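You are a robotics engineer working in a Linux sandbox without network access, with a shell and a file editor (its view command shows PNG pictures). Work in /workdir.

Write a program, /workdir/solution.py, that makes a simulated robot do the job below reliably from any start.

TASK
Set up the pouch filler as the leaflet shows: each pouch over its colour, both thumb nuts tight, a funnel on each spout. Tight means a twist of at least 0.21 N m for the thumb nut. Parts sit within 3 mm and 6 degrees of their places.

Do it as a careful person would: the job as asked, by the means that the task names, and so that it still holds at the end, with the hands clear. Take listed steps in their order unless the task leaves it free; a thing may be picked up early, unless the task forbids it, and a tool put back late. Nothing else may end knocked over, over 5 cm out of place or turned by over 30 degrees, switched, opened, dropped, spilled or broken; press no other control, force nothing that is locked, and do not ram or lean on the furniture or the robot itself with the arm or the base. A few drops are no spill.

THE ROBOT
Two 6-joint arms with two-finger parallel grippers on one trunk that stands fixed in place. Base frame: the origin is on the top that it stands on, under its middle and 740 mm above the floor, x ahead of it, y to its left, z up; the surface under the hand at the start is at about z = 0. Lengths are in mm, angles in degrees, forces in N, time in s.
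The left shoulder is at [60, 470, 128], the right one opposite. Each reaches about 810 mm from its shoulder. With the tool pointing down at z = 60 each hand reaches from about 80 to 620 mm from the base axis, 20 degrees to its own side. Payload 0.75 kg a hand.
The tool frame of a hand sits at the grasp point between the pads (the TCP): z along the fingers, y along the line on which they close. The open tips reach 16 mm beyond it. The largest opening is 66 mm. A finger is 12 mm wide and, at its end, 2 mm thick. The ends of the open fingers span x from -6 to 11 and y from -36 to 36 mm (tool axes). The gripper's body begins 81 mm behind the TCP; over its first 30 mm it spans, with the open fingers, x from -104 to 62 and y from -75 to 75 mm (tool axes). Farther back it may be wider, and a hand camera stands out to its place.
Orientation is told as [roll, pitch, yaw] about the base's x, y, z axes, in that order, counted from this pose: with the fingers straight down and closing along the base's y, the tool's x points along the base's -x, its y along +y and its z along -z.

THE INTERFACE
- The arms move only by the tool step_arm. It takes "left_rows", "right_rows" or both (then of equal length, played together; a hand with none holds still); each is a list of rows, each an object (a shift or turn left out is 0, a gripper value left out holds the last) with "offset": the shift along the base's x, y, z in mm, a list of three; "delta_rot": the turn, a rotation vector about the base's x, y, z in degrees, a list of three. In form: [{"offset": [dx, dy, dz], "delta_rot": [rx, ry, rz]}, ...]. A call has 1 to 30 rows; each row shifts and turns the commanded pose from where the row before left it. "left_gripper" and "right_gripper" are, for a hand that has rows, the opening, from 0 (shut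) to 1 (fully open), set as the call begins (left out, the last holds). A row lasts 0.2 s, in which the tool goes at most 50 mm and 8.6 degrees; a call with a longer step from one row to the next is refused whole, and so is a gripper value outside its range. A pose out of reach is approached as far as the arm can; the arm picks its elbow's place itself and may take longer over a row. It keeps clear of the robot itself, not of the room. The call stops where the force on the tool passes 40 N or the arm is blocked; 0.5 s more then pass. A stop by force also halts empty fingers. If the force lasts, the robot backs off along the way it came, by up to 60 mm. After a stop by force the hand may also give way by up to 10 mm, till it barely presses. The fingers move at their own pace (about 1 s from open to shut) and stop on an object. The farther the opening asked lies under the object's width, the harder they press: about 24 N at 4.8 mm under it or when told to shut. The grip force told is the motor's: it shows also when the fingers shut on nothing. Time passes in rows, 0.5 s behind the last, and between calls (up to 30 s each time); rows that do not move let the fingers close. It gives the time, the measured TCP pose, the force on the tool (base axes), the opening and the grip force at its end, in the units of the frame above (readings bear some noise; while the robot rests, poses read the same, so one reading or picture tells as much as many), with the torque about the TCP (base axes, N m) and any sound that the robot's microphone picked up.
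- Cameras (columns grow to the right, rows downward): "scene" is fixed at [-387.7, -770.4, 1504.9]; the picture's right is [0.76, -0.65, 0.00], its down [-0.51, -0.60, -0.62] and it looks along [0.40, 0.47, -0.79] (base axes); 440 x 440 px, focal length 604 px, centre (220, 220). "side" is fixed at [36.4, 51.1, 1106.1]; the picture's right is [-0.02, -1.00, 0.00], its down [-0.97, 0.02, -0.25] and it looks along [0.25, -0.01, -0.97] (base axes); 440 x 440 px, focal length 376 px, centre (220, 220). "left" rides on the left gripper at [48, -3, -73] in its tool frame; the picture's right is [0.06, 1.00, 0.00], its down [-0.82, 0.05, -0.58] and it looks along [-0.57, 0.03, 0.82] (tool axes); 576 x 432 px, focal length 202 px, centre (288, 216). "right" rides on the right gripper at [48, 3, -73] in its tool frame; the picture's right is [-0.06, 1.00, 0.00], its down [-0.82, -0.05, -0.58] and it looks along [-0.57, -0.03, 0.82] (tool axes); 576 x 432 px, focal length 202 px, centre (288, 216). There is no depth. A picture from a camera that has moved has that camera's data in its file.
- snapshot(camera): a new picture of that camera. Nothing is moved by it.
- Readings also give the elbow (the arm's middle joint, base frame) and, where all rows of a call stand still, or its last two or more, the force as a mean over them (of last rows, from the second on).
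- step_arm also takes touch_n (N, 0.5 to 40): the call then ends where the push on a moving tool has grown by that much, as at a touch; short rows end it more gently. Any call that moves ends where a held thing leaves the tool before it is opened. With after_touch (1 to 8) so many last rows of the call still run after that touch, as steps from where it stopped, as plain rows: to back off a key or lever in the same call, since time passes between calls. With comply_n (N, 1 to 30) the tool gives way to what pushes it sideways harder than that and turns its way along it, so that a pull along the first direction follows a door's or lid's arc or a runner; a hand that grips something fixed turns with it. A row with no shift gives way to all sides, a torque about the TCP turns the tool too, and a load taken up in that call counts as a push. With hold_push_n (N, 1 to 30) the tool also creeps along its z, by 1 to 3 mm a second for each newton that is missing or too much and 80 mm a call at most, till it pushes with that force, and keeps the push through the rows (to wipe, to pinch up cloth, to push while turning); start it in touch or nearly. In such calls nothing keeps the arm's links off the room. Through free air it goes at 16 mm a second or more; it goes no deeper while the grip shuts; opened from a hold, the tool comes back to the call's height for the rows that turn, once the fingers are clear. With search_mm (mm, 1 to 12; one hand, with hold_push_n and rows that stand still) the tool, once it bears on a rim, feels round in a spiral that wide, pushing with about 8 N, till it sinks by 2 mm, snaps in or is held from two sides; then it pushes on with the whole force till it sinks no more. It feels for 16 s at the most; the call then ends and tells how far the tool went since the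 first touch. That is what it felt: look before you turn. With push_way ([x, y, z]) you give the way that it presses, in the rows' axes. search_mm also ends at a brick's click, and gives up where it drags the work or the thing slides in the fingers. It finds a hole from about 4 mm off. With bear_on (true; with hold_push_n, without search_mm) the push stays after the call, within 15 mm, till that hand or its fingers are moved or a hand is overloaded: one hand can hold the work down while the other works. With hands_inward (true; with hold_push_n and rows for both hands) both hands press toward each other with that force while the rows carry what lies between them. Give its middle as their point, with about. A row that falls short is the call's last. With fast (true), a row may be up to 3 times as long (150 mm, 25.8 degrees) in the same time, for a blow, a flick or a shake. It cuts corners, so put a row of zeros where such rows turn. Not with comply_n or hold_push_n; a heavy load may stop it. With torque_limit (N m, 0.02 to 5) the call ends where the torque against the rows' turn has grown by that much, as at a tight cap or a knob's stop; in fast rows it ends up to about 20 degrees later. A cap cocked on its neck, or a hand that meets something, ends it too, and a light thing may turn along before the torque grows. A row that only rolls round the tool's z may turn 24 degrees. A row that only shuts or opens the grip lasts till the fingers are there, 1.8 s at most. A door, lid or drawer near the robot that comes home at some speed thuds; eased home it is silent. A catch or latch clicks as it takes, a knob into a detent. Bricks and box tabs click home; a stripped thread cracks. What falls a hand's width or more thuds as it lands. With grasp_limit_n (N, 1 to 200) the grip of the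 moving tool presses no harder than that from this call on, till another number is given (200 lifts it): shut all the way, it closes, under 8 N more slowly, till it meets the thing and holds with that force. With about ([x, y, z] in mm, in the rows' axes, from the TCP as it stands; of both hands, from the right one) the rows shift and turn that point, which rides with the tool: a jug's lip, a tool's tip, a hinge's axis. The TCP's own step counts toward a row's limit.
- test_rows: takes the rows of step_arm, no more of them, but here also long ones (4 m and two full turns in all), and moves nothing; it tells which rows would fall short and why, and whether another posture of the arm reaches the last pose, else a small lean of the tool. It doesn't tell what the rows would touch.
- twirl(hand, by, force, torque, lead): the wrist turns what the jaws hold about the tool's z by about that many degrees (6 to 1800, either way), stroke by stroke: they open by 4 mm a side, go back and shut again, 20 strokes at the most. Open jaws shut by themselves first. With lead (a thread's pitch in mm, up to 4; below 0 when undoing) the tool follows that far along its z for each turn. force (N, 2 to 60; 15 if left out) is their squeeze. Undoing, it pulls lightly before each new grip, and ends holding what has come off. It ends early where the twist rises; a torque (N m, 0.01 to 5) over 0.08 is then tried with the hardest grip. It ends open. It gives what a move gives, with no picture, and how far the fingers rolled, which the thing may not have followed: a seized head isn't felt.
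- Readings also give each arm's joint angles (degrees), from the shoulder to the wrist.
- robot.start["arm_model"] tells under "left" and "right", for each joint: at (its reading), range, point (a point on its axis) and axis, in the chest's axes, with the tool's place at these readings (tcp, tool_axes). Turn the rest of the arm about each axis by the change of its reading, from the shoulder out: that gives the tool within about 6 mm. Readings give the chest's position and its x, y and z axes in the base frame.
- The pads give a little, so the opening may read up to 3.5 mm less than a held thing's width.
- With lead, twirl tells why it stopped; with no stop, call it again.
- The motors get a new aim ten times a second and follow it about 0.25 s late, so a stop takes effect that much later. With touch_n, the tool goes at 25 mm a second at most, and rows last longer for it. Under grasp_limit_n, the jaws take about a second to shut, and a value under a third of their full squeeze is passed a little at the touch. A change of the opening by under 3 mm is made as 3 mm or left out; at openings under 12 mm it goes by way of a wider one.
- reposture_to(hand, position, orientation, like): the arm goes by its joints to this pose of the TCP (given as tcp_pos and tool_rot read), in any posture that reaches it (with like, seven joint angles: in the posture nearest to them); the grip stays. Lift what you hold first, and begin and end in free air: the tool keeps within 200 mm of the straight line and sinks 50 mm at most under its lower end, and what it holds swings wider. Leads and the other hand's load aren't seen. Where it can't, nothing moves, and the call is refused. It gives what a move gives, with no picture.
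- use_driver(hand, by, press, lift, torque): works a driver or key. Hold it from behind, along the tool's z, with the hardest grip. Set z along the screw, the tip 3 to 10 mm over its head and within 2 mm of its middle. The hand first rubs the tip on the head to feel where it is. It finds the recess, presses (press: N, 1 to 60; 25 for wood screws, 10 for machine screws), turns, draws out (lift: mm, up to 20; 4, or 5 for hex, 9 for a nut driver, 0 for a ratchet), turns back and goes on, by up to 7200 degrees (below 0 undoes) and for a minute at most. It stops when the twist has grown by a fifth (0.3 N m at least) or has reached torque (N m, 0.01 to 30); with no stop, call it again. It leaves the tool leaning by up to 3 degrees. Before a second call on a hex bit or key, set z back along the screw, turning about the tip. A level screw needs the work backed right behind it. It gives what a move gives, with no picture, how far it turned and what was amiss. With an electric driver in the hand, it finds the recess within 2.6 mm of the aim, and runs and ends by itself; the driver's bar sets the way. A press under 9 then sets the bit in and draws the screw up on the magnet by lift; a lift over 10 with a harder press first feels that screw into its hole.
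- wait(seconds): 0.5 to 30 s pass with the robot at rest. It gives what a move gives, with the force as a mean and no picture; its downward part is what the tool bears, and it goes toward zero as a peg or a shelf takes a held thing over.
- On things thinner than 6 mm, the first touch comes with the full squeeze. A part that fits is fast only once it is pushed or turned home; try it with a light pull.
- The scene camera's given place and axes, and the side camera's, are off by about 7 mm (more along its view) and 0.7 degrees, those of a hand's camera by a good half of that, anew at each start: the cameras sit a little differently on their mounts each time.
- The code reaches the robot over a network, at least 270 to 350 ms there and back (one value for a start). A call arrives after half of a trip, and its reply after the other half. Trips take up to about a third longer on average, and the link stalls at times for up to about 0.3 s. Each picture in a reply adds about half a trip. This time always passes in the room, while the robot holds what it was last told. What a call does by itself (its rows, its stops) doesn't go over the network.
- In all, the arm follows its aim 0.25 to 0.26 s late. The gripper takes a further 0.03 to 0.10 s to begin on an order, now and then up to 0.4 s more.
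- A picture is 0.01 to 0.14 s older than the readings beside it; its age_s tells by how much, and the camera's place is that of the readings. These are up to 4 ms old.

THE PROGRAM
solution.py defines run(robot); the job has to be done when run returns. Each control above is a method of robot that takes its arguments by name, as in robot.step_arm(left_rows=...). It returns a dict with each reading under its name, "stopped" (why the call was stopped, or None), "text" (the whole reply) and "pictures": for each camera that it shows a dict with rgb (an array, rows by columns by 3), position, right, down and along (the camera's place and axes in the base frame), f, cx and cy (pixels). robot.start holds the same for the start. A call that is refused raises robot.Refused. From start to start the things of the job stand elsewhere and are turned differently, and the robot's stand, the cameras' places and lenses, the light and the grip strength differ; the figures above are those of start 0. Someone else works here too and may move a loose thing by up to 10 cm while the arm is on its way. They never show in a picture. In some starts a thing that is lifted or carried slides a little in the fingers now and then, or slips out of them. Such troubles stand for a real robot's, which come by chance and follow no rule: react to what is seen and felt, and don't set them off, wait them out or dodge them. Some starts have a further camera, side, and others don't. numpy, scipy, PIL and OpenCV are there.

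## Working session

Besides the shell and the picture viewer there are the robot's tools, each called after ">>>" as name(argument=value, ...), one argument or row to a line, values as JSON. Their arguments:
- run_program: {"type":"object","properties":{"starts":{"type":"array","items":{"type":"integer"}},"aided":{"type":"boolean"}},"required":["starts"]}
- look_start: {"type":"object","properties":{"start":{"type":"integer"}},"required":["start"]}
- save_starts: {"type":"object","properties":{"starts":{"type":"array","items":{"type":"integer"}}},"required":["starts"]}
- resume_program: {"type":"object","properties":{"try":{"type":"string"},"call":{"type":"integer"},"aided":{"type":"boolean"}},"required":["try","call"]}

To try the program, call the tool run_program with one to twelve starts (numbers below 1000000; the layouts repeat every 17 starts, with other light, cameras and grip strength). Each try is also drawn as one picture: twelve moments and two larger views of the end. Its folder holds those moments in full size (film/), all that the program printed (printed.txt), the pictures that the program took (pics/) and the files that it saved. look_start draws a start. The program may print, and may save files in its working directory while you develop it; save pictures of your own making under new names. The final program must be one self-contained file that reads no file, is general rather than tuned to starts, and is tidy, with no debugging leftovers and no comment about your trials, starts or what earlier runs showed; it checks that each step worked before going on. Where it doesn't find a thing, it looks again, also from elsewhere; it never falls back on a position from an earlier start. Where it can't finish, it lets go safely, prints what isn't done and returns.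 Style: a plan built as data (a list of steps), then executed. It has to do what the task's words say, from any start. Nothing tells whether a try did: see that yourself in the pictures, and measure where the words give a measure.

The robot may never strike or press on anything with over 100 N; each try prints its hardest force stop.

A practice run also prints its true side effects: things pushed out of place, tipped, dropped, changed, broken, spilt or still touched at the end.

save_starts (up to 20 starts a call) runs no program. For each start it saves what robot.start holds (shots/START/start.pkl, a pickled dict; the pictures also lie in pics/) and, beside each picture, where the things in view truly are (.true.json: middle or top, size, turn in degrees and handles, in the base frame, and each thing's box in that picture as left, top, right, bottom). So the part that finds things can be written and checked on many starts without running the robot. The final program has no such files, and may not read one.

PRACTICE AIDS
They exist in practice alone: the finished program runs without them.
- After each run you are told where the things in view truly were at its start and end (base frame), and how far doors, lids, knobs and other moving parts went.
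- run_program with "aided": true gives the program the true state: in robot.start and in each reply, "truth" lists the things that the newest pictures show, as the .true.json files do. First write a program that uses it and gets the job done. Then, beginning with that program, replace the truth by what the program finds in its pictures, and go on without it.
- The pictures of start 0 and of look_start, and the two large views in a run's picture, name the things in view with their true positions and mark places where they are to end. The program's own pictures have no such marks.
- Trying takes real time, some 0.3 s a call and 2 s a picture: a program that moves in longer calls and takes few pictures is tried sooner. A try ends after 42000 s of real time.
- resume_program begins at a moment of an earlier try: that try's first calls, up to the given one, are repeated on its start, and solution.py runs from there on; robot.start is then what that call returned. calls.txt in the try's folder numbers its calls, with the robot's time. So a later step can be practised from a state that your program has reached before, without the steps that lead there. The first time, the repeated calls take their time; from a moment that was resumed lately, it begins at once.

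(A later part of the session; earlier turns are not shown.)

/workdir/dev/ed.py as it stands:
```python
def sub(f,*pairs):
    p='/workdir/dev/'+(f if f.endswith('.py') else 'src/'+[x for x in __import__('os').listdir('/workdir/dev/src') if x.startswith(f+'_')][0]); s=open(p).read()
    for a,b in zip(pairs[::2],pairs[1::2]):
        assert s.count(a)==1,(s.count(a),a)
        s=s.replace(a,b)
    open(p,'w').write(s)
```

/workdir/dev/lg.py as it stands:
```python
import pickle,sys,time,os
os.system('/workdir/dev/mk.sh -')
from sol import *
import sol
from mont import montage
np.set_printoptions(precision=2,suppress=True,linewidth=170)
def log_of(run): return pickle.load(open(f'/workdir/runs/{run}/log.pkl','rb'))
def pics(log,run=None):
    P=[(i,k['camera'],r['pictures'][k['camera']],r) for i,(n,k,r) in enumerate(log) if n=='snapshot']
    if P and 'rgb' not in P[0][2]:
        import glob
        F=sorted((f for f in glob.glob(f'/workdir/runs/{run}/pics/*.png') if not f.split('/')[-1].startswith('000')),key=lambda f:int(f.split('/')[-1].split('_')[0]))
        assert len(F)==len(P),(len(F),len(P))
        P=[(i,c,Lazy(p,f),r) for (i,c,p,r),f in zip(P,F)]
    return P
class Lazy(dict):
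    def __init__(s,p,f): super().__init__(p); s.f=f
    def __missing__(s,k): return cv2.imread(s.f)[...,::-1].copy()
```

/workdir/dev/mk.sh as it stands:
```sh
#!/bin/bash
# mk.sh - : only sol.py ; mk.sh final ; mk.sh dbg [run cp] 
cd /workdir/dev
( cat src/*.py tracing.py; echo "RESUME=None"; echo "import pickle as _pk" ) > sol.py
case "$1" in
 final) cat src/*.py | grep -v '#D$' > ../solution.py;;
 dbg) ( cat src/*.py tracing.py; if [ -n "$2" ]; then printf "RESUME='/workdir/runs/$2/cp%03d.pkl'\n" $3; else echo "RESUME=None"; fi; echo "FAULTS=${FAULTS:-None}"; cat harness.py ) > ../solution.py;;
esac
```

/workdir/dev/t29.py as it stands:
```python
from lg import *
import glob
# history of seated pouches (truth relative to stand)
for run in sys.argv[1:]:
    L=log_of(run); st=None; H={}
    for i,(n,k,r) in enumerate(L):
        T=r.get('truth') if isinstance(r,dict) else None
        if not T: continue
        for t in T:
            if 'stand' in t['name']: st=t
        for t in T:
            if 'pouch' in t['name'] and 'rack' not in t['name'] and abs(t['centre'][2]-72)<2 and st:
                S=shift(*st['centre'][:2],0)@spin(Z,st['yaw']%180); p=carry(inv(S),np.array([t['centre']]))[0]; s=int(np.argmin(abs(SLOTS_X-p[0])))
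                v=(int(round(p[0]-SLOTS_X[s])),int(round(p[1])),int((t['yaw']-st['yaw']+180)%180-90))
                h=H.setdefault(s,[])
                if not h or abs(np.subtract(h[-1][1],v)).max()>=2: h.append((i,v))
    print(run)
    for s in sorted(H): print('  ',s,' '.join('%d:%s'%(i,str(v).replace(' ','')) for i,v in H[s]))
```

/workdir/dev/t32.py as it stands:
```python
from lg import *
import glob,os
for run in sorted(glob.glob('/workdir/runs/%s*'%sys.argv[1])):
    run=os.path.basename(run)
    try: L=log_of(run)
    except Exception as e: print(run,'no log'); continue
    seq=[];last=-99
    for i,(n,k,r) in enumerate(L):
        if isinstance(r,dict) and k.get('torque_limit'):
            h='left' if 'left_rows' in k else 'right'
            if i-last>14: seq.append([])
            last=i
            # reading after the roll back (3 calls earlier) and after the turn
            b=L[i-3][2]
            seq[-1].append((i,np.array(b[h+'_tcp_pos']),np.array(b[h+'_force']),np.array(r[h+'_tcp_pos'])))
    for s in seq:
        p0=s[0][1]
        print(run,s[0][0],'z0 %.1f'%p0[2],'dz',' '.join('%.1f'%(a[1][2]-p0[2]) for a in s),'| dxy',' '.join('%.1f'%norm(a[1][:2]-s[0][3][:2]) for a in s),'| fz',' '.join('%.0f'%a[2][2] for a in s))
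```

>>> run_program(
  starts=[128,145,162,121,185,186,187,194,195,196,197,198],
  aided=true,
)

```text
start 128: the program ran to its end; ended at 1744 s after 896 calls; force stops 0; side effects: none; picture: runs/033_start128/film.png
truly, at the start (base frame, mm): filling stand middle [357.0, 128.0, 71.0], turned -88.0 degrees; pouch rack middle [291.0, 465.0, 20.0], turned -88.0 degrees; blue bridge middle [205.0, 44.0, 5.0], turned -101.0 degrees; empty kale pouch middle [210.0, -212.0, 60.0], turned 10.0 degrees; small funnel middle [576.0, 389.0, 28.0], turned -97.0 degrees; empty kale pouch middle [469.0, -230.0, 60.0], turned -170.0 degrees; small funnel middle [556.0, 520.0, 28.0], turned 27.0 degrees; empty carrot pouch middle [335.0, -237.0, 60.0], turned -121.0 degrees; small funnel middle [108.0, 281.0, 28.0], turned -17.0 degrees; empty carrot pouch middle [454.0, -146.0, 60.0], turned 30.0 degrees; small funnel middle [410.0, 561.0, 28.0], turned -16.0 degrees; thumb nut middle [479.0, -7.0, 10.0], turned 152.0 degrees; thumb nut middle [566.0, -140.0, 10.0], turned -80.0 degrees; funnel holder middle [448.0, 395.0, 7.0], turned -90.0 degrees; pusher middle [398.0, -355.0, 39.0], turned -90.0 degrees; leaflet middle [645.0, 107.0, 133.0], turned -91.0 degrees
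truly, at the end (base frame, mm): filling stand middle [357.0, 128.0, 71.0], turned -88.0 degrees; pouch rack middle [358.0, 128.0, 28.0], turned -88.0 degrees; blue bridge middle [358.0, 127.0, 124.0], turned -88.0 degrees; empty kale pouch middle [356.0, 213.0, 72.0], turned -178.0 degrees; small funnel middle [356.0, 213.0, 148.0], turned -115.0 degrees; empty kale pouch middle [358.0, 156.0, 72.0], turned -177.0 degrees; small funnel middle [357.0, 156.0, 148.0], turned 80.0 degrees; empty carrot pouch middle [361.0, 43.0, 72.0], turned 2.0 degrees; small funnel middle [360.0, 42.0, 148.0], turned 33.0 degrees; empty carrot pouch middle [358.0, 100.0, 72.0], turned 2.0 degrees; small funnel middle [359.0, 98.0, 148.0], turned -22.0 degrees; thumb nut middle [353.0, 278.0, 139.0], turned 104.0 degrees; thumb nut middle [362.0, -22.0, 139.0], turned 115.0 degrees; auger middle [288.0, -360.0, 49.0], turned -90.0 degrees; pusher middle [398.0, -355.0, 39.0], turned -90.0 degrees; wiper cage middle [283.0, -475.0, 36.0], turned -90.0 degrees
580: VERDICT nudge nut [-73. -52.  -9.] [([566.0, -140.0, 10.0], 0)] [([499.0, -187.0, 10.0], 0)]
896: VERDICT r1.0 b1.4 p2.0 f2.0 p2.1 f1.1 p1.1 f0.6 p0.5 f1.8 n1.2 n0.3 cpu 133

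start 145: the program ran to its end; ended at 2614 s after 1311 calls; force stops 0; side effects: none; picture: runs/033_start145/film.png
truly, at the start (base frame, mm): filling stand middle [357.0, 128.0, 71.0], turned -88.0 degrees; pouch rack middle [291.0, 465.0, 20.0], turned -88.0 degrees; blue bridge middle [205.0, 44.0, 5.0], turned -101.0 degrees; empty kale pouch middle [210.0, -212.0, 60.0], turned 10.0 degrees; small funnel middle [576.0, 389.0, 28.0], turned -97.0 degrees; empty kale pouch middle [469.0, -230.0, 60.0], turned -170.0 degrees; small funnel middle [556.0, 520.0, 28.0], turned 27.0 degrees; empty carrot pouch middle [335.0, -237.0, 60.0], turned -121.0 degrees; small funnel middle [108.0, 281.0, 28.0], turned -17.0 degrees; empty carrot pouch middle [454.0, -146.0, 60.0], turned 30.0 degrees; small funnel middle [410.0, 561.0, 28.0], turned -16.0 degrees; thumb nut middle [479.0, -7.0, 10.0], turned 152.0 degrees; thumb nut middle [566.0, -140.0, 10.0], turned -80.0 degrees; funnel holder middle [448.0, 395.0, 7.0], turned -90.0 degrees; leaflet middle [645.0, 107.0, 133.0], turned -91.0 degrees; auger middle [288.0, -360.0, 49.0], turned -90.0 degrees
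truly, at the end (base frame, mm): filling stand middle [357.0, 128.0, 71.0], turned -88.0 degrees; pouch rack middle [357.0, 127.0, 28.0], turned 92.0 degrees; blue bridge middle [357.0, 127.0, 124.0], turned 91.0 degrees; empty kale pouch middle [355.0, 156.0, 72.0], turned 1.0 degrees; small funnel middle [354.0, 213.0, 148.0], turned -90.0 degrees; empty kale pouch middle [354.0, 212.0, 72.0], turned -1.0 degrees; small funnel middle [356.0, 155.0, 148.0], turned 172.0 degrees; empty carrot pouch middle [359.0, 43.0, 72.0], turned 4.0 degrees; small funnel middle [357.0, 99.0, 148.0], turned 116.0 degrees; empty carrot pouch middle [358.0, 100.0, 72.0], turned 2.0 degrees; small funnel middle [359.0, 42.0, 148.0], turned 20.0 degrees; thumb nut middle [353.0, 278.0, 139.0], turned -115.0 degrees; thumb nut middle [361.0, -22.0, 139.0], turned 115.0 degrees; auger middle [288.0, -360.0, 49.0], turned -90.0 degrees; pusher middle [398.0, -355.0, 39.0], turned -90.0 degrees; wiper cage middle [283.0, -475.0, 36.0], turned -90.0 degrees
170: kale at +86: the fingers missed the kale
262: kale at +86: stopped in row 5 (left hand): the held thing left the tool
994: VERDICT nudge nut [-83. -35.  -9.] [([566.0, -140.0, 10.0], 0)] [([484.0, -173.0, 10.0], 0)]
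1311: VERDICT r1.0 b1.0 p1.1 f0.4 p1.4y-3 f1.5 p1.1y2 f1.1 p0.5 f1.1 n1.2 n1.2 cpu 235

start 162: the program ran to its end; ended at 1664 s after 881 calls; force stops 0; side effects: none; picture: runs/033_start162/film.png
truly, at the start (base frame, mm): filling stand middle [357.0, 128.0, 71.0], turned -88.0 degrees; pouch rack middle [291.0, 465.0, 20.0], turned -88.0 degrees; blue bridge middle [205.0, 44.0, 5.0], turned -101.0 degrees; empty kale pouch middle [210.0, -212.0, 60.0], turned 10.0 degrees; small funnel middle [576.0, 389.0, 28.0], turned -97.0 degrees; empty kale pouch middle [469.0, -230.0, 60.0], turned -170.0 degrees; small funnel middle [556.0, 520.0, 28.0], turned 27.0 degrees; empty carrot pouch middle [335.0, -237.0, 60.0], turned -121.0 degrees; small funnel middle [108.0, 281.0, 28.0], turned -17.0 degrees; empty carrot pouch middle [454.0, -146.0, 60.0], turned 30.0 degrees; small funnel middle [410.0, 561.0, 28.0], turned -16.0 degrees; thumb nut middle [479.0, -7.0, 10.0], turned 152.0 degrees; thumb nut middle [566.0, -140.0, 10.0], turned -80.0 degrees; pusher middle [398.0, -355.0, 39.0], turned -90.0 degrees; auger middle [288.0, -360.0, 49.0], turned -90.0 degrees; funnel holder middle [448.0, 395.0, 7.0], turned -90.0 degrees
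truly, at the end (base frame, mm): filling stand middle [356.0, 128.0, 71.0], turned -88.0 degrees; pouch rack middle [356.0, 128.0, 28.0], turned -88.0 degrees; blue bridge middle [357.0, 128.0, 124.0], turned -88.0 degrees; empty kale pouch middle [354.0, 214.0, 72.0], turned -177.0 degrees; small funnel middle [353.0, 214.0, 148.0], turned -118.0 degrees; empty kale pouch middle [356.0, 157.0, 72.0], turned -178.0 degrees; small funnel middle [356.0, 157.0, 148.0], turned -126.0 degrees; empty carrot pouch middle [359.0, 43.0, 72.0], turned 3.0 degrees; small funnel middle [360.0, 43.0, 148.0], turned 23.0 degrees; empty carrot pouch middle [357.0, 99.0, 72.0], turned 4.0 degrees; small funnel middle [358.0, 100.0, 148.0], turned 104.0 degrees; thumb nut middle [352.0, 278.0, 139.0], turned -114.0 degrees; thumb nut middle [362.0, -22.0, 139.0], turned 172.0 degrees; auger middle [288.0, -360.0, 49.0], turned -90.0 degrees; pusher middle [398.0, -355.0, 39.0], turned -90.0 degrees; wiper cage middle [283.0, -475.0, 36.0], turned -90.0 degrees
574: VERDICT nudge nut [-67. -60.  -9.] [([566.0, -140.0, 10.0], 0)] [([497.0, -198.0, 10.0], 0)]
881: VERDICT r0.0 b1.0 p1.1 f0.6 p1.1 f1.1 p0.4 f1.1 p0.5y2 f1.1 n1.2 n0.8 cpu 138

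start 121: the program ran to its end; ended at 1747 s after 921 calls; force stops 0; side effects: none; picture: runs/033_start121/film.png
truly, at the start (base frame, mm): filling stand middle [369.0, -7.0, 71.0], turned -88.0 degrees; pouch rack middle [283.0, 312.0, 20.0], turned -84.0 degrees; blue bridge middle [256.0, -24.0, 5.0], turned -92.0 degrees; empty kale pouch middle [122.0, -85.0, 60.0], turned 122.0 degrees; small funnel middle [168.0, 194.0, 28.0], turned -93.0 degrees; empty kale pouch middle [235.0, -330.0, 60.0], turned -133.0 degrees; small funnel middle [420.0, 425.0, 28.0], turned -38.0 degrees; empty carrot pouch middle [411.0, -323.0, 60.0], turned 55.0 degrees; small funnel middle [377.0, 198.0, 21.0], turned 155.0 degrees; empty carrot pouch middle [453.0, -232.0, 60.0], turned -175.0 degrees; small funnel middle [493.0, 155.0, 28.0], turned 53.0 degrees; thumb nut middle [108.0, 16.0, 10.0], turned -15.0 degrees; thumb nut middle [486.0, -20.0, 10.0], turned 127.0 degrees; funnel holder middle [461.0, 292.0, 7.0], turned -94.0 degrees; leaflet middle [642.0, -5.0, 133.0], turned -90.0 degrees; pusher middle [398.0, -455.0, 39.0], turned -90.0 degrees
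truly, at the end (base frame, mm): filling stand middle [369.0, -7.0, 71.0], turned -88.0 degrees; pouch rack middle [370.0, -8.0, 28.0], turned -88.0 degrees; blue bridge middle [370.0, -7.0, 124.0], turned -88.0 degrees; empty kale pouch middle [367.0, 78.0, 72.0], turned -179.0 degrees; small funnel middle [373.0, -92.0, 148.0], turned -103.0 degrees; empty kale pouch middle [371.0, 21.0, 72.0], turned 3.0 degrees; small funnel middle [372.0, -36.0, 148.0], turned 110.0 degrees; empty carrot pouch middle [373.0, -92.0, 72.0], turned -180.0 degrees; small funnel middle [368.0, 78.0, 148.0], turned -160.0 degrees; empty carrot pouch middle [371.0, -36.0, 72.0], turned -178.0 degrees; small funnel middle [370.0, 21.0, 148.0], turned 78.0 degrees; thumb nut middle [366.0, 143.0, 139.0], turned -160.0 degrees; thumb nut middle [374.0, -157.0, 139.0], turned 51.0 degrees; auger middle [288.0, -460.0, 49.0], turned -90.0 degrees; pusher middle [398.0, -455.0, 39.0], turned -90.0 degrees; beaker middle [488.0, -465.0, 50.0], turned -90.0 degrees
921: VERDICT r1.4 b1.0 p1.1 f1.1 p3.0 f2.1 p1.1y-2 f2.0 p1.1 f2.1 n2.2 n0.3 cpu 107

start 185: the program ran to its end; ended at 2138 s after 1103 calls; force stops 0; side effects: none; picture: runs/033_start185/film.png
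truly, at the start (base frame, mm): filling stand middle [364.0, -11.0, 71.0], turned -88.0 degrees; pouch rack middle [285.0, 334.0, 20.0], turned -88.0 degrees; blue bridge middle [241.0, 20.0, 5.0], turned -90.0 degrees; empty kale pouch middle [108.0, -47.0, 60.0], turned -18.0 degrees; small funnel middle [158.0, 269.0, 28.0], turned 18.0 degrees; empty kale pouch middle [467.0, -352.0, 60.0], turned -130.0 degrees; small funnel middle [393.0, 418.0, 28.0], turned -99.0 degrees; empty carrot pouch middle [219.0, -314.0, 60.0], turned -98.0 degrees; small funnel middle [395.0, 188.0, 24.0], turned 33.0 degrees; empty carrot pouch middle [319.0, -267.0, 60.0], turned -162.0 degrees; small funnel middle [597.0, 280.0, 28.0], turned 128.0 degrees; thumb nut middle [490.0, -193.0, 10.0], turned 71.0 degrees; thumb nut middle [483.0, -84.0, 10.0], turned -51.0 degrees; funnel holder middle [448.0, 295.0, 7.0], turned -90.0 degrees; leaflet middle [645.0, -11.0, 133.0], turned -90.0 degrees; auger middle [288.0, -460.0, 49.0], turned -90.0 degrees
truly, at the end (base frame, mm): filling stand middle [364.0, -11.0, 71.0], turned -88.0 degrees; pouch rack middle [365.0, -11.0, 28.0], turned -88.0 degrees; blue bridge middle [364.0, -11.0, 124.0], turned 92.0 degrees; empty kale pouch middle [363.0, 18.0, 72.0], turned 1.0 degrees; small funnel middle [368.0, -97.0, 148.0], turned 124.0 degrees; empty kale pouch middle [362.0, 74.0, 72.0], turned 4.0 degrees; small funnel middle [366.0, -39.0, 148.0], turned -132.0 degrees; empty carrot pouch middle [367.0, -96.0, 72.0], turned 3.0 degrees; small funnel middle [361.0, 75.0, 148.0], turned -21.0 degrees; empty carrot pouch middle [366.0, -40.0, 72.0], turned -174.0 degrees; small funnel middle [363.0, 17.0, 148.0], turned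 111.0 degrees; thumb nut middle [358.0, 139.0, 139.0], turned -165.0 degrees; thumb nut middle [371.0, -160.0, 139.0], turned -115.0 degrees; auger middle [288.0, -460.0, 49.0], turned -90.0 degrees; pusher middle [398.0, -455.0, 39.0], turned -90.0 degrees; beaker middle [488.0, -465.0, 50.0], turned -90.0 degrees
367: bridge at +0: stopped in row 7 (right hand): the held thing left the tool
902: funnel at +86: stopped in row 3 (left hand): the held thing left the tool
1103: VERDICT r1.0 b0.0 p0.5 f1.2 p1.1y2 f1.1 p0.4 f0.6 p1.1y4 f0.5 n0.8 n2.0 cpu 165

start 186: the program ran to its end; ended at 2013 s after 1032 calls; force stops 0; side effects: none; picture: runs/033_start186/film.png
truly, at the start (base frame, mm): filling stand middle [348.0, 9.0, 71.0], turned -88.0 degrees; pouch rack middle [105.0, 263.0, 20.0], turned -11.0 degrees; blue bridge middle [219.0, 4.0, 5.0], turned -84.0 degrees; empty kale pouch middle [63.0, -149.0, 60.0], turned -17.0 degrees; small funnel middle [282.0, 407.0, 28.0], turned 91.0 degrees; empty kale pouch middle [487.0, -304.0, 60.0], turned -118.0 degrees; small funnel middle [473.0, 482.0, 28.0], turned -130.0 degrees; empty carrot pouch middle [232.0, -287.0, 60.0], turned 31.0 degrees; small funnel middle [406.0, 253.0, 33.0], turned -90.0 degrees; empty carrot pouch middle [393.0, -279.0, 60.0], turned -84.0 degrees; small funnel middle [574.0, 334.0, 28.0], turned 40.0 degrees; thumb nut middle [348.0, 216.0, 10.0], turned 3.0 degrees; thumb nut middle [488.0, -57.0, 10.0], turned 101.0 degrees; funnel holder middle [448.0, 295.0, 7.0], turned -90.0 degrees; leaflet middle [638.0, 24.0, 133.0], turned -88.0 degrees; pusher middle [398.0, -455.0, 39.0], turned -90.0 degrees
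truly, at the end (base frame, mm): filling stand middle [348.0, 9.0, 71.0], turned -88.0 degrees; pouch rack middle [348.0, 9.0, 28.0], turned -88.0 degrees; blue bridge middle [348.0, 9.0, 124.0], turned -88.0 degrees; empty kale pouch middle [348.0, 38.0, 72.0], turned 0.0 degrees; small funnel middle [350.0, -76.0, 148.0], turned -38.0 degrees; empty kale pouch middle [345.0, 94.0, 72.0], turned 0.0 degrees; small funnel middle [350.0, -20.0, 148.0], turned -171.0 degrees; empty carrot pouch middle [350.0, -20.0, 72.0], turned -177.0 degrees; small funnel middle [348.0, 37.0, 148.0], turned -115.0 degrees; empty carrot pouch middle [351.0, -75.0, 72.0], turned 4.0 degrees; small funnel middle [346.0, 94.0, 148.0], turned 104.0 degrees; thumb nut middle [352.0, -141.0, 139.0], turned -79.0 degrees; thumb nut middle [344.0, 159.0, 139.0], turned 155.0 degrees; auger middle [288.0, -460.0, 49.0], turned -90.0 degrees; pusher middle [398.0, -455.0, 39.0], turned -90.0 degrees; beaker middle [488.0, -465.0, 50.0], turned -90.0 degrees
237: kale at +86: stopped in row 2 (right hand): the held thing left the tool
1032: VERDICT r0.0 b0.0 p1.1y-2 f1.1 p0.4y-2 f1.1 p1.1 f1.1 p1.4y2 f1.1 n1.2 n1.2 cpu 131

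start 187: the program ran to its end; ended at 1846 s after 921 calls; force stops 0; side effects: none; picture: runs/033_start187/film.png
truly, at the start (base frame, mm): filling stand middle [368.0, 49.0, 71.0], turned -89.0 degrees; pouch rack middle [294.0, 376.0, 20.0], turned -96.0 degrees; blue bridge middle [245.0, 27.0, 5.0], turned -89.0 degrees; empty kale pouch middle [123.0, 65.0, 60.0], turned 16.0 degrees; small funnel middle [459.0, 458.0, 28.0], turned 87.0 degrees; empty kale pouch middle [454.0, -312.0, 60.0], turned -89.0 degrees; small funnel middle [671.0, 290.0, 28.0], turned -48.0 degrees; empty carrot pouch middle [150.0, -305.0, 60.0], turned 144.0 degrees; small funnel middle [146.0, 266.0, 28.0], turned -176.0 degrees; empty carrot pouch middle [335.0, -224.0, 60.0], turned -176.0 degrees; small funnel middle [618.0, 440.0, 28.0], turned -162.0 degrees; thumb nut middle [171.0, 170.0, 10.0], turned -46.0 degrees; thumb nut middle [477.0, 207.0, 10.0], turned 76.0 degrees; funnel holder middle [448.0, 345.0, 7.0], turned -90.0 degrees; leaflet middle [611.0, 10.0, 133.0], turned -90.0 degrees; pusher middle [398.0, -405.0, 39.0], turned -90.0 degrees
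truly, at the end (base frame, mm): filling stand middle [367.0, 49.0, 71.0], turned -88.0 degrees; pouch rack middle [367.0, 50.0, 28.0], turned -88.0 degrees; blue bridge middle [368.0, 49.0, 124.0], turned 92.0 degrees; empty kale pouch middle [366.0, 135.0, 72.0], turned 4.0 degrees; small funnel middle [370.0, 21.0, 148.0], turned 110.0 degrees; empty kale pouch middle [368.0, 78.0, 72.0], turned 4.0 degrees; small funnel middle [366.0, 135.0, 148.0], turned -72.0 degrees; empty carrot pouch middle [370.0, -36.0, 72.0], turned -175.0 degrees; small funnel middle [371.0, -36.0, 148.0], turned -117.0 degrees; empty carrot pouch middle [369.0, 21.0, 72.0], turned -179.0 degrees; small funnel middle [368.0, 78.0, 148.0], turned 167.0 degrees; thumb nut middle [363.0, 199.0, 139.0], turned -20.0 degrees; thumb nut middle [372.0, -101.0, 139.0], turned -100.0 degrees; auger middle [288.0, -410.0, 49.0], turned -90.0 degrees; pusher middle [398.0, -405.0, 39.0], turned -90.0 degrees; wiper cage middle [283.0, -525.0, 36.0], turned -90.0 degrees
337: carrot at -86: stopped in row 7 (right hand): the held thing left the tool
921: VERDICT r1.0 b1.0 p2.1y2 f2.1 p2.1y2 f2.1 p0.4y3 f1.1 p1.1 f2.1 n1.2 n0.3 cpu 150

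start 194: the program ran to its end; ended at 1643 s after 861 calls; force stops 0; side effects: none; picture: runs/033_start194/film.png
truly, at the start (base frame, mm): filling stand middle [357.0, -5.0, 71.0], turned -90.0 degrees; pouch rack middle [300.0, 328.0, 20.0], turned -95.0 degrees; blue bridge middle [200.0, 23.0, 5.0], turned -109.0 degrees; empty kale pouch middle [465.0, -243.0, 60.0], turned -59.0 degrees; small funnel middle [472.0, 161.0, 28.0], turned 12.0 degrees; empty kale pouch middle [311.0, -312.0, 60.0], turned -7.0 degrees; small funnel middle [581.0, 379.0, 28.0], turned -72.0 degrees; empty carrot pouch middle [334.0, -381.0, 60.0], turned 173.0 degrees; small funnel middle [107.0, 245.0, 28.0], turned 56.0 degrees; empty carrot pouch middle [139.0, -246.0, 60.0], turned 97.0 degrees; small funnel middle [453.0, 437.0, 28.0], turned -85.0 degrees; thumb nut middle [474.0, 73.0, 10.0], turned 165.0 degrees; thumb nut middle [432.0, -337.0, 10.0], turned -40.0 degrees; leaflet middle [642.0, -5.0, 133.0], turned -90.0 degrees; funnel holder middle [448.0, 295.0, 7.0], turned -90.0 degrees; auger middle [288.0, -460.0, 49.0], turned -90.0 degrees
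truly, at the end (base frame, mm): filling stand middle [357.0, -5.0, 71.0], turned -90.0 degrees; pouch rack middle [358.0, -5.0, 28.0], turned 90.0 degrees; blue bridge middle [359.0, -5.0, 124.0], turned 90.0 degrees; empty kale pouch middle [357.0, 80.0, 72.0], turned 0.0 degrees; small funnel middle [358.0, 81.0, 148.0], turned 54.0 degrees; empty kale pouch middle [358.0, 23.0, 72.0], turned -179.0 degrees; small funnel middle [359.0, -92.0, 148.0], turned 170.0 degrees; empty carrot pouch middle [359.0, -91.0, 72.0], turned 1.0 degrees; small funnel middle [359.0, 23.0, 148.0], turned 158.0 degrees; empty carrot pouch middle [359.0, -35.0, 72.0], turned -179.0 degrees; small funnel middle [358.0, -34.0, 148.0], turned -142.0 degrees; thumb nut middle [357.0, 145.0, 139.0], turned -58.0 degrees; thumb nut middle [358.0, -155.0, 139.0], turned -78.0 degrees; auger middle [288.0, -460.0, 49.0], turned -90.0 degrees; pusher middle [398.0, -455.0, 39.0], turned -90.0 degrees; beaker middle [488.0, -465.0, 50.0], turned -90.0 degrees
861: VERDICT r1.0 b2.0 p0.5 f1.1 p1.1 f2.5 p2.1 f2.1 p2.5 f1.1 n0.0 n1.0 cpu 120

start 195: the program ran to its end; ended at 1737 s after 939 calls; force stops 0; side effects: none; picture: runs/033_start195/film.png
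truly, at the start (base frame, mm): filling stand middle [302.0, 16.0, 71.0], turned -89.0 degrees; pouch rack middle [236.0, 445.0, 20.0], turned -85.0 degrees; blue bridge middle [190.0, -5.0, 5.0], turned -90.0 degrees; empty kale pouch middle [305.0, -257.0, 60.0], turned -172.0 degrees; small funnel middle [544.0, 256.0, 28.0], turned 94.0 degrees; empty kale pouch middle [383.0, -363.0, 60.0], turned 92.0 degrees; small funnel middle [545.0, 340.0, 28.0], turned -95.0 degrees; empty carrot pouch middle [276.0, -349.0, 60.0], turned 12.0 degrees; small funnel middle [310.0, 262.0, 28.0], turned -89.0 degrees; empty carrot pouch middle [424.0, -197.0, 60.0], turned 124.0 degrees; small funnel middle [392.0, 497.0, 28.0], turned -42.0 degrees; thumb nut middle [119.0, -71.0, 10.0], turned 145.0 degrees; thumb nut middle [421.0, 151.0, 10.0], turned 46.0 degrees; funnel holder middle [398.0, 295.0, 7.0], turned -90.0 degrees; leaflet middle [585.0, -14.0, 133.0], turned -88.0 degrees; pusher middle [348.0, -455.0, 39.0], turned -90.0 degrees
truly, at the end (base frame, mm): filling stand middle [302.0, 17.0, 71.0], turned -89.0 degrees; pouch rack middle [302.0, 16.0, 28.0], turned 91.0 degrees; blue bridge middle [301.0, 17.0, 124.0], turned -89.0 degrees; empty kale pouch middle [300.0, 102.0, 72.0], turned -179.0 degrees; small funnel middle [300.0, 102.0, 148.0], turned 99.0 degrees; empty kale pouch middle [300.0, 44.0, 72.0], turned 178.0 degrees; small funnel middle [301.0, -12.0, 148.0], turned 73.0 degrees; empty carrot pouch middle [302.0, -70.0, 72.0], turned 178.0 degrees; small funnel middle [301.0, 45.0, 148.0], turned -140.0 degrees; empty carrot pouch middle [302.0, -11.0, 72.0], turned -179.0 degrees; small funnel middle [302.0, -70.0, 148.0], turned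 -128.0 degrees; thumb nut middle [304.0, -133.0, 139.0], turned -156.0 degrees; thumb nut middle [301.0, 167.0, 139.0], turned 54.0 degrees; pusher middle [348.0, -455.0, 39.0], turned -90.0 degrees; auger middle [238.0, -460.0, 49.0], turned -90.0 degrees; beaker middle [438.0, -465.0, 50.0], turned -90.0 degrees
939: VERDICT r1.0 b1.0 p0.7 f0.7 p2.1y-3 f1.6 p2.1y-3 f0.7 p0.7 f2.1 n0.6 n1.6 cpu 141

start 196: the program ran to its end; ended at 2428 s after 1190 calls; force stops 0; side effects: none; picture: runs/033_start196/film.png
truly, at the start (base frame, mm): filling stand middle [357.0, 128.0, 71.0], turned -88.0 degrees; pouch rack middle [291.0, 465.0, 20.0], turned -88.0 degrees; blue bridge middle [205.0, 44.0, 5.0], turned -101.0 degrees; empty kale pouch middle [210.0, -212.0, 60.0], turned 10.0 degrees; small funnel middle [576.0, 389.0, 28.0], turned -97.0 degrees; empty kale pouch middle [469.0, -230.0, 60.0], turned -170.0 degrees; small funnel middle [555.0, 520.0, 28.0], turned 27.0 degrees; empty carrot pouch middle [335.0, -237.0, 60.0], turned -121.0 degrees; small funnel middle [108.0, 281.0, 28.0], turned -17.0 degrees; empty carrot pouch middle [454.0, -146.0, 60.0], turned 30.0 degrees; small funnel middle [410.0, 561.0, 28.0], turned -16.0 degrees; thumb nut middle [479.0, -7.0, 10.0], turned 152.0 degrees; thumb nut middle [566.0, -140.0, 10.0], turned -80.0 degrees; pusher middle [398.0, -355.0, 39.0], turned -90.0 degrees; auger middle [288.0, -360.0, 49.0], turned -90.0 degrees; beaker middle [488.0, -365.0, 50.0], turned -90.0 degrees
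truly, at the end (base frame, mm): filling stand middle [356.0, 128.0, 71.0], turned -88.0 degrees; pouch rack middle [357.0, 129.0, 28.0], turned 92.0 degrees; blue bridge middle [357.0, 129.0, 124.0], turned -88.0 degrees; empty kale pouch middle [354.0, 214.0, 72.0], turned -177.0 degrees; small funnel middle [354.0, 215.0, 148.0], turned -123.0 degrees; empty kale pouch middle [356.0, 158.0, 72.0], turned -177.0 degrees; small funnel middle [356.0, 158.0, 148.0], turned 50.0 degrees; empty carrot pouch middle [359.0, 43.0, 72.0], turned 2.0 degrees; small funnel middle [359.0, 43.0, 148.0], turned 69.0 degrees; empty carrot pouch middle [357.0, 101.0, 72.0], turned 3.0 degrees; small funnel middle [357.0, 101.0, 148.0], turned 107.0 degrees; thumb nut middle [353.0, 278.0, 139.0], turned -121.0 degrees; thumb nut middle [362.0, -22.0, 139.0], turned 40.0 degrees; auger middle [288.0, -360.0, 49.0], turned -90.0 degrees; pusher middle [398.0, -355.0, 39.0], turned -90.0 degrees; wiper cage middle [283.0, -475.0, 36.0], turned -90.0 degrees
167: kale at +86: the fingers missed the kale
504: carrot at -86: the stand is no longer where it was seen
874: VERDICT nudge nut [-66. -61.  -9.] [([566.0, -140.0, 10.0], 0)] [([499.0, -201.0, 10.0], 0)]
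1190: VERDICT r1.4 b1.4 p1.1 f1.8 p1.8 f1.8 p0.4 f0.4 p1.5 f1.5 n2.2 n0.8 cpu 209

start 197: the program ran to its end; ended at 1707 s after 935 calls; force stops 0; side effects: none; picture: runs/033_start197/film.png
truly, at the start (base frame, mm): filling stand middle [345.0, 6.0, 71.0], turned -90.0 degrees; pouch rack middle [192.0, 301.0, 20.0], turned -6.0 degrees; blue bridge middle [240.0, -5.0, 5.0], turned -90.0 degrees; empty kale pouch middle [136.0, 5.0, 60.0], turned 172.0 degrees; small funnel middle [100.0, 78.0, 28.0], turned 14.0 degrees; empty kale pouch middle [404.0, -359.0, 60.0], turned -29.0 degrees; small funnel middle [558.0, 347.0, 28.0], turned -160.0 degrees; empty carrot pouch middle [213.0, -360.0, 60.0], turned -122.0 degrees; small funnel middle [381.0, 262.0, 33.0], turned -90.0 degrees; empty carrot pouch middle [264.0, -248.0, 60.0], turned -134.0 degrees; small funnel middle [333.0, 454.0, 28.0], turned -44.0 degrees; thumb nut middle [463.0, -164.0, 10.0], turned -43.0 degrees; thumb nut middle [465.0, -74.0, 10.0], turned -97.0 degrees; pusher middle [398.0, -455.0, 39.0], turned -90.0 degrees; beaker middle [488.0, -465.0, 50.0], turned -90.0 degrees; strainer middle [423.0, -575.0, 43.0], turned -90.0 degrees
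truly, at the end (base frame, mm): filling stand middle [345.0, 6.0, 71.0], turned -90.0 degrees; pouch rack middle [346.0, 6.0, 28.0], turned -90.0 degrees; blue bridge middle [345.0, 7.0, 124.0], turned 90.0 degrees; empty kale pouch middle [347.0, 91.0, 72.0], turned 1.0 degrees; small funnel middle [345.0, -78.0, 148.0], turned -51.0 degrees; empty kale pouch middle [345.0, 35.0, 72.0], turned 179.0 degrees; small funnel middle [346.0, 35.0, 148.0], turned -15.0 degrees; empty carrot pouch middle [346.0, -22.0, 72.0], turned 178.0 degrees; small funnel middle [346.0, 92.0, 148.0], turned -120.0 degrees; empty carrot pouch middle [345.0, -79.0, 72.0], turned 179.0 degrees; small funnel middle [345.0, -22.0, 148.0], turned 0.0 degrees; thumb nut middle [346.0, 156.0, 139.0], turned -25.0 degrees; thumb nut middle [345.0, -144.0, 139.0], turned -58.0 degrees; auger middle [288.0, -460.0, 49.0], turned -90.0 degrees; pusher middle [398.0, -455.0, 39.0], turned -90.0 degrees; beaker middle [488.0, -465.0, 50.0], turned -90.0 degrees
935: VERDICT r1.0 b1.0 p2.1 f1.5 p0.5 f1.1 p1.1y-2 f1.1 p0.5 f0.5 n1.0 n0.0 cpu 109

start 198: the program ran to its end; ended at 1874 s after 1015 calls; force stops 0; side effects: none; picture: runs/033_start198/film.png
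truly, at the start (base frame, mm): filling stand middle [378.0, -10.0, 71.0], turned -86.0 degrees; pouch rack middle [203.0, 280.0, 20.0], turned -13.0 degrees; blue bridge middle [240.0, -12.0, 5.0], turned -91.0 degrees; empty kale pouch middle [128.0, -131.0, 60.0], turned 117.0 degrees; small funnel middle [326.0, 458.0, 28.0], turned 52.0 degrees; empty kale pouch middle [334.0, -260.0, 60.0], turned 8.0 degrees; small funnel middle [630.0, 289.0, 28.0], turned 50.0 degrees; empty carrot pouch middle [114.0, -345.0, 60.0], turned -179.0 degrees; small funnel middle [406.0, 253.0, 33.0], turned -90.0 degrees; empty carrot pouch middle [444.0, -294.0, 60.0], turned -156.0 degrees; small funnel middle [417.0, 430.0, 28.0], turned -121.0 degrees; thumb nut middle [495.0, 143.0, 10.0], turned -144.0 degrees; thumb nut middle [137.0, 74.0, 10.0], turned -57.0 degrees; funnel holder middle [448.0, 295.0, 7.0], turned -90.0 degrees; leaflet middle [646.0, -9.0, 133.0], turned -90.0 degrees; auger middle [288.0, -460.0, 49.0], turned -90.0 degrees
truly, at the end (base frame, mm): filling stand middle [378.0, -10.0, 71.0], turned -86.0 degrees; pouch rack middle [379.0, -11.0, 28.0], turned -86.0 degrees; blue bridge middle [379.0, -9.0, 124.0], turned -86.0 degrees; empty kale pouch middle [373.0, 74.0, 72.0], turned -175.0 degrees; small funnel middle [381.0, -38.0, 148.0], turned 15.0 degrees; empty kale pouch middle [376.0, 18.0, 72.0], turned -176.0 degrees; small funnel middle [373.0, 75.0, 148.0], turned 19.0 degrees; empty carrot pouch middle [384.0, -96.0, 72.0], turned 4.0 degrees; small funnel middle [377.0, 19.0, 148.0], turned -142.0 degrees; empty carrot pouch middle [381.0, -38.0, 72.0], turned -176.0 degrees; small funnel middle [385.0, -95.0, 148.0], turned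 72.0 degrees; thumb nut middle [388.0, -160.0, 139.0], turned -111.0 degrees; thumb nut middle [369.0, 139.0, 139.0], turned 126.0 degrees; auger middle [288.0, -460.0, 49.0], turned -90.0 degrees; pusher middle [398.0, -455.0, 39.0], turned -90.0 degrees; beaker middle [488.0, -465.0, 50.0], turned -90.0 degrees
525: nut at -150: stopped in row 6 (right hand): the held thing left the tool
1015: VERDICT r1.4 b1.4 p1.6 f1.1 p0.4 f1.0 p0.7 f1.1 p1.1 f1.1 n0.6 n1.6 cpu 113
```

```bash
cd /workdir/dev; python3 t32.py 033 | cut -d'|' -f1,2 | sed 's/033_start//' ; grep -h "twists" ../runs/033_*/out.txt | sed 's/  */ /g; s/ h/ /g' | cut -c1-140; python3 t29.py 033_start121
```

```text
121 501 z0 155.2 dz 0.0 -0.7 -0.2 -0.9 -0.6 -1.4 -0.9 0.3 -0.8 | dxy 2.9 0.5 0.8 1.4 0.8 1.2 1.1 1.4 2.0 
121 621 z0 157.9 dz 0.0 -1.2 -1.5 -1.6 -0.8 -1.2 -1.5 -0.2 -0.7 | dxy 2.3 1.1 0.9 1.4 2.1 1.5 1.7 1.9 0.9 
128 435 z0 155.6 dz 0.0 -0.5 -1.0 -1.2 -0.9 -1.1 0.6 -0.3 -0.6 | dxy 0.6 0.5 1.8 0.6 0.9 0.7 2.6 2.1 0.8 
128 638 z0 147.1 dz 0.0 -0.3 5.1 2.0 1.0 1.8 4.0 3.0 1.1 | dxy 1.8 0.2 0.9 0.9 1.1 0.7 0.2 0.4 1.0 
145 845 z0 157.0 dz 0.0 -0.6 -0.9 -0.7 -0.9 -1.0 -1.1 -0.8 -0.8 | dxy 0.5 0.8 1.5 1.6 2.1 1.3 2.6 2.0 2.1 
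145 1053 z0 153.3 dz 0.0 -3.5 -1.9 -2.7 -3.4 -0.1 -1.5 -2.3 -1.7 | dxy 1.2 0.8 1.7 0.4 1.1 0.9 0.5 1.5 1.1 
162 428 z0 154.8 dz 0.0 0.2 -0.2 -0.4 -0.6 -0.3 -0.4 -0.5 -0.3 | dxy 1.5 0.1 1.1 1.8 1.1 1.6 0.8 1.2 0.9 
162 633 z0 151.6 dz 0.0 0.3 -0.2 -2.9 1.0 0.2 0.6 -1.5 0.2 | dxy 1.4 1.2 1.8 1.5 1.3 0.7 0.9 1.3 1.4 
185 550 z0 155.8 dz 0.0 -0.6 -1.3 -1.5 -1.3 -2.0 -0.9 -1.1 -1.7 | dxy 1.4 0.3 0.4 1.2 1.2 0.7 1.6 1.7 0.7 
185 668 z0 155.4 dz 0.0 -0.7 -1.4 -1.6 -1.1 -1.6 -1.2 -1.5 -0.8 | dxy 1.6 1.0 0.8 0.4 0.9 0.4 0.6 1.2 1.1 
186 640 z0 154.9 dz 0.0 -0.9 -1.1 -0.6 -0.9 -1.7 -1.6 -0.9 -0.4 | dxy 0.5 0.2 0.5 0.4 0.3 1.3 1.6 0.7 0.8 
186 762 z0 156.4 dz 0.0 -0.7 -1.4 -1.8 -2.0 -1.8 -2.2 -2.3 -2.3 | dxy 1.5 0.5 1.7 1.1 2.7 2.5 2.9 2.8 1.2 
187 548 z0 154.8 dz 0.0 -0.1 -0.6 0.4 -0.3 -0.2 -0.8 -1.1 -0.5 | dxy 4.5 0.8 2.2 2.4 3.2 3.1 1.9 1.9 2.0 
187 664 z0 155.7 dz 0.0 -1.7 0.1 -0.6 0.3 0.2 -1.0 0.7 -0.8 | dxy 1.7 0.4 0.6 0.9 1.0 1.0 1.6 1.3 1.6 
194 441 z0 154.2 dz 0.0 2.0 1.8 2.2 1.4 1.2 1.0 1.2 0.8 0.6 | dxy 3.0 1.0 2.8 3.2 3.3 3.2 2.5 3.0 2.1 2.9 
194 568 z0 158.2 dz 0.0 -0.6 -1.4 -1.5 -1.2 -0.5 -0.8 -1.1 -1.3 | dxy 0.7 0.1 0.6 1.2 0.4 0.8 0.5 0.8 0.8 
194 647 z0 155.6 dz 0.0 | dxy 1.3 
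195 552 z0 155.1 dz 0.0 -0.4 -0.9 -0.6 -1.4 -1.7 -1.7 -1.4 -1.5 | dxy 0.9 1.1 0.2 1.3 0.4 0.9 0.4 1.2 1.1 
195 669 z0 156.7 dz 0.0 0.1 0.1 -0.5 -0.2 -0.2 -0.4 -0.8 -0.5 | dxy 3.3 0.9 1.4 0.4 0.3 1.1 1.3 0.8 1.3 
196 728 z0 155.5 dz 0.0 -0.2 -0.3 -0.3 0.5 0.4 0.2 0.4 0.3 | dxy 1.4 0.7 2.2 1.0 0.7 0.5 1.7 1.3 2.3 
196 935 z0 147.4 dz 0.0 1.2 1.4 2.2 2.4 -1.8 -1.0 -0.3 -3.3 | dxy 1.3 0.4 0.8 0.3 0.6 1.2 1.2 1.5 0.5 
197 541 z0 153.5 dz 0.0 -0.4 -0.3 1.0 0.5 -0.1 -0.1 -0.1 0.3 | dxy 1.1 0.4 1.2 1.8 2.3 1.5 0.7 0.4 0.8 
197 664 z0 156.3 dz 0.0 -0.9 -1.8 -2.2 -2.5 -2.1 -2.5 -1.7 -2.0 | dxy 0.9 0.9 0.3 0.3 1.3 0.9 2.1 1.7 0.9 
198 445 z0 154.9 dz 0.0 -0.1 -1.1 -1.1 -0.8 -0.7 -0.7 -0.8 -1.2 | dxy 2.3 0.4 0.6 1.4 1.2 1.6 0.9 1.5 1.7 
198 697 z0 153.7 dz 0.0 -0.4 -1.0 -0.9 -0.9 -1.4 0.0 -0.4 -1.0 | dxy 1.3 0.8 1.6 1.1 0.1 0.6 0.5 1.2 1.2 
 1.2 0.5 1.0 0.3 0.6 -0.1 0.4 1.6 0.5 twists [0. 0.25 0.32 0.38] idle 0.04 0.0
 1.8 0.7 0.4 0.4 1.2 0.8 0.5 1.9 1.4 twists [0. 0.27 0.3 0.35] idle 0.04 0.0
 1.1 0.6 0.1 -0.1 0.2 -0.0 1.6 0.7 0.5 twists [0. 0.23 0.36 0.37] idle 0.03 0.0
 -2.9 -3.2 2.2 -0.9 -1.9 -1.1 1.1 0.1 -1.8 twists [0. 0.26 0.31 0.33] idle 0.02 0.0
 1.8 1.1 0.8 1.0 0.8 0.7 0.5 0.8 0.8 twists [0. 0.18 0.22 0.25 0.27 0.27 0.32 0.4 ] idle 0.06 0.0
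 1.9 -1.6 -0.0 -0.8 -1.5 1.8 0.4 -0.4 0.2 twists [0. 0.21 0.28 0.29 0.35] idle 0.04 0.0
 0.3 0.5 0.1 -0.1 -0.3 -0.0 -0.1 -0.2 0.0 twists [0. 0.22 0.26 0.33 0.36] idle 0.03 0.0
 0.0 0.4 -0.1 -2.8 1.1 0.3 0.7 -1.5 0.2 twists [0. 0.22 0.29 0.25 0.36] idle 0.02 0.09999999999999787
 1.5 0.9 0.2 0.0 0.2 -0.5 0.6 0.5 -0.1 twists [0. 0.24 0.29 0.29 0.36] idle 0.02 0.0
 1.5 0.8 0.1 -0.1 0.4 -0.1 0.2 -0.1 0.7 twists [0. 0.25 0.25 0.32 0.35] idle 0.06 0.0
 1.2 0.3 0.1 0.6 0.3 -0.5 -0.4 0.3 0.8 twists [0. 0.25 0.25 0.29 0.31] idle 0.04 0.0
 1.2 0.5 -0.2 -0.7 -0.9 -0.7 -1.1 -1.2 -1.2 twists [0. 0.28 0.27 0.28 0.31 0.36] idle 0.04 0.0
 0.4 0.5 -0.1 0.9 0.2 0.4 -0.3 -0.6 0.1 twists [0. 0.23 0.27 0.33] idle 0.01 0.0
 0.6 -1.1 0.7 -0.0 0.9 0.8 -0.4 1.3 -0.2 twists [0. 0.24 0.28 0.33] idle 0.03 0.0
 -0.2 1.7 1.6 2.0 1.2 1.0 0.8 1.0 0.7 0.5 twists [0. 0.26 0.19 0.23 0.3 0.33] idle 0.03 0.1999999999999993
 1.8 1.2 0.4 0.3 0.6 1.3 1.0 0.7 0.5 twists [0. 0.22 0.22 0.28 0.29 0.38] idle 0.06 0.0
 0.3 twists [0. 0.25 0.28 0.38] idle 0.04 0.0
 1.4 1.0 0.5 0.8 0.0 -0.3 -0.3 -0.0 -0.1 twists [0. 0.26 0.29 0.33] idle 0.03 0.0
 0.8 0.9 0.9 0.3 0.6 0.7 0.5 0.1 0.4 twists [0. 0.25 0.32 0.35] idle 0.01 0.0
 0.7 0.5 0.3 0.3 1.1 1.0 0.8 1.0 0.8 twists [0. 0.22 0.22 0.3 0.31] idle 0.04 0.29999999999999716
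 -3.0 -1.8 -1.7 -0.9 -0.6 -4.9 -4.0 -3.4 -6.4 twists [0. 0.23 0.3 0.38] idle 0.03 0.29999999999999716
 0.5 0.1 0.2 1.5 1.0 0.4 0.4 0.4 0.8 twists [0. 0.21 0.24 0.29 0.32] idle 0.04 0.0
 2.2 1.3 0.4 -0.0 -0.4 0.0 -0.3 0.4 0.1 twists [0. 0.18 0.25 0.27 0.3 0.37] idle 0.05 0.0
 1.8 1.7 0.7 0.6 0.9 1.1 1.1 0.9 0.5 twists [0. 0.24 0.26 0.33 0.38] idle 0.05 0.09999999999999787
 0.8 0.3 -0.3 -0.1 -0.1 -0.6 0.9 0.4 -0.1 twists [0. 0.25 0.31 0.33] idle 0.04 0.0
033_start121
   0 329:(-142,-75,3) 372:(-231,-31,53) 392:(0,1,-2) 594:(0,-1,-1) 644:(0,1,-2) 714:(0,-1,-2)
   1 349:(-2,-2,0)
   2 306:(0,-2,0) 594:(-1,-2,2)
   3 228:(1,-1,10) 231:(0,-3,12) 232:(-2,-2,11) 268:(-1,0,-1)
```

```bash
cd /workdir/dev; python3 - <<'EOF'
from ed import sub
sub('i','target[Z, 3] + 2.5 - nut.pose','target[Z, 3] + 3 - nut.pose')
EOF
./mk.sh final; python3 lint.py; grep -n "#D\|trace\|RESUME\|checkpoint\|open(\|truth\|pickle" ../solution.py; sed -n 1,40p ../solution.py; grep -n "def screw_down" -A22 ../solution.py; cp ../solution.py ../solution_034_final.py
```

```text
2018 lines; 13 over 110; max 115
once ['run']
undefined set()
unused in advance {'plan'}
unused in advance {'plan'}
['def footprint(things, margin):', 'known = footprint(scene, 28)', 'taken = footprint([thing for thing in self.scene if thing.shape.colour == shape.colour], 0)', 'print("Trouble in %s: %s" % (step.words, trouble))', 'print("Trouble in clearing the hands:", trouble)', 'print("Not done: the whole job, since", trouble)', 'print("Not done:", step.words)']
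"""Sets up the pouch filler: rack, pouches, bridge, thumb nuts and funnels.

Both hand cameras first survey the table. One fit of the things' outlines to all these
pictures gives the things' poses and the errors of the arms' readings. The job is then
a list of steps, each of which picks one part, seats it and checks the result in new
pictures. Lengths are in mm, angles in degrees; poses are 4 x 4 matrices.
"""
import itertools
from collections import Counter, namedtuple
from contextlib import suppress

import cv2
import numpy as np
from scipy.ndimage import map_coordinates
from scipy.sparse.csgraph import dijkstra
from scipy.spatial import ConvexHull
from scipy.spatial.transform import Rotation
from scipy.stats import siegelslopes


# ---------------------------------------------------------------------------- poses

X, Y, Z = 0, 1, 2
UP = np.array([0.0, 0.0, 1.0])
RANDOM = np.random.default_rng(0)
inv = np.linalg.inv
norm = np.linalg.norm


def shift(x=0.0, y=0.0, z=0.0):
    pose = np.eye(4)
    pose[:3, 3] = x, y, z
    return pose


def spin(axis, degrees):
    """The turn about one axis; an array of angles gives an array of poses."""
    angle = np.radians(degrees)
    pose = np.zeros(np.shape(angle) + (4, 4)) + np.eye(4)
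    i, j = (axis + 1) % 3, (axis + 2) % 3
1740:def screw_down(arm, height):
1741-    """Turns the nut between the open fingers stroke by stroke till it is tight.
1742-
1743-    The hand stays at the height, since fingertips that rub on the bridge feel like a tight nut.
1744-    """
1745-    idle = []
1746-    for _ in range(14):
1747-        arm.relax(lift=height - arm.tool[Z, 3])
1748-        arm.grip(PARTS["nut"].opening)
1749-        arm.roll(-45 * int((arm.rolled + 166) / 45), 23)
1750-        if not clasp(arm, "nut"):
1751-            raise Trouble("the fingers missed the nut")
1752-        if not arm.roll(min(142 - arm.rolled, 270), 9, torque_limit=0.15):
1753-            idle.append(arm.twist)
1754-        elif snug_up(arm, np.clip(np.median(idle or [0.04]), 0, 0.12)) > TWIST_ENOUGH:
1755-            arm.relax()
1756-            return
1757-    raise Trouble("the nut did not get tight")
1758-
1759-
1760-# ------------------------------------------------------------------------- the plan
1761-
1762-class Seat:
```

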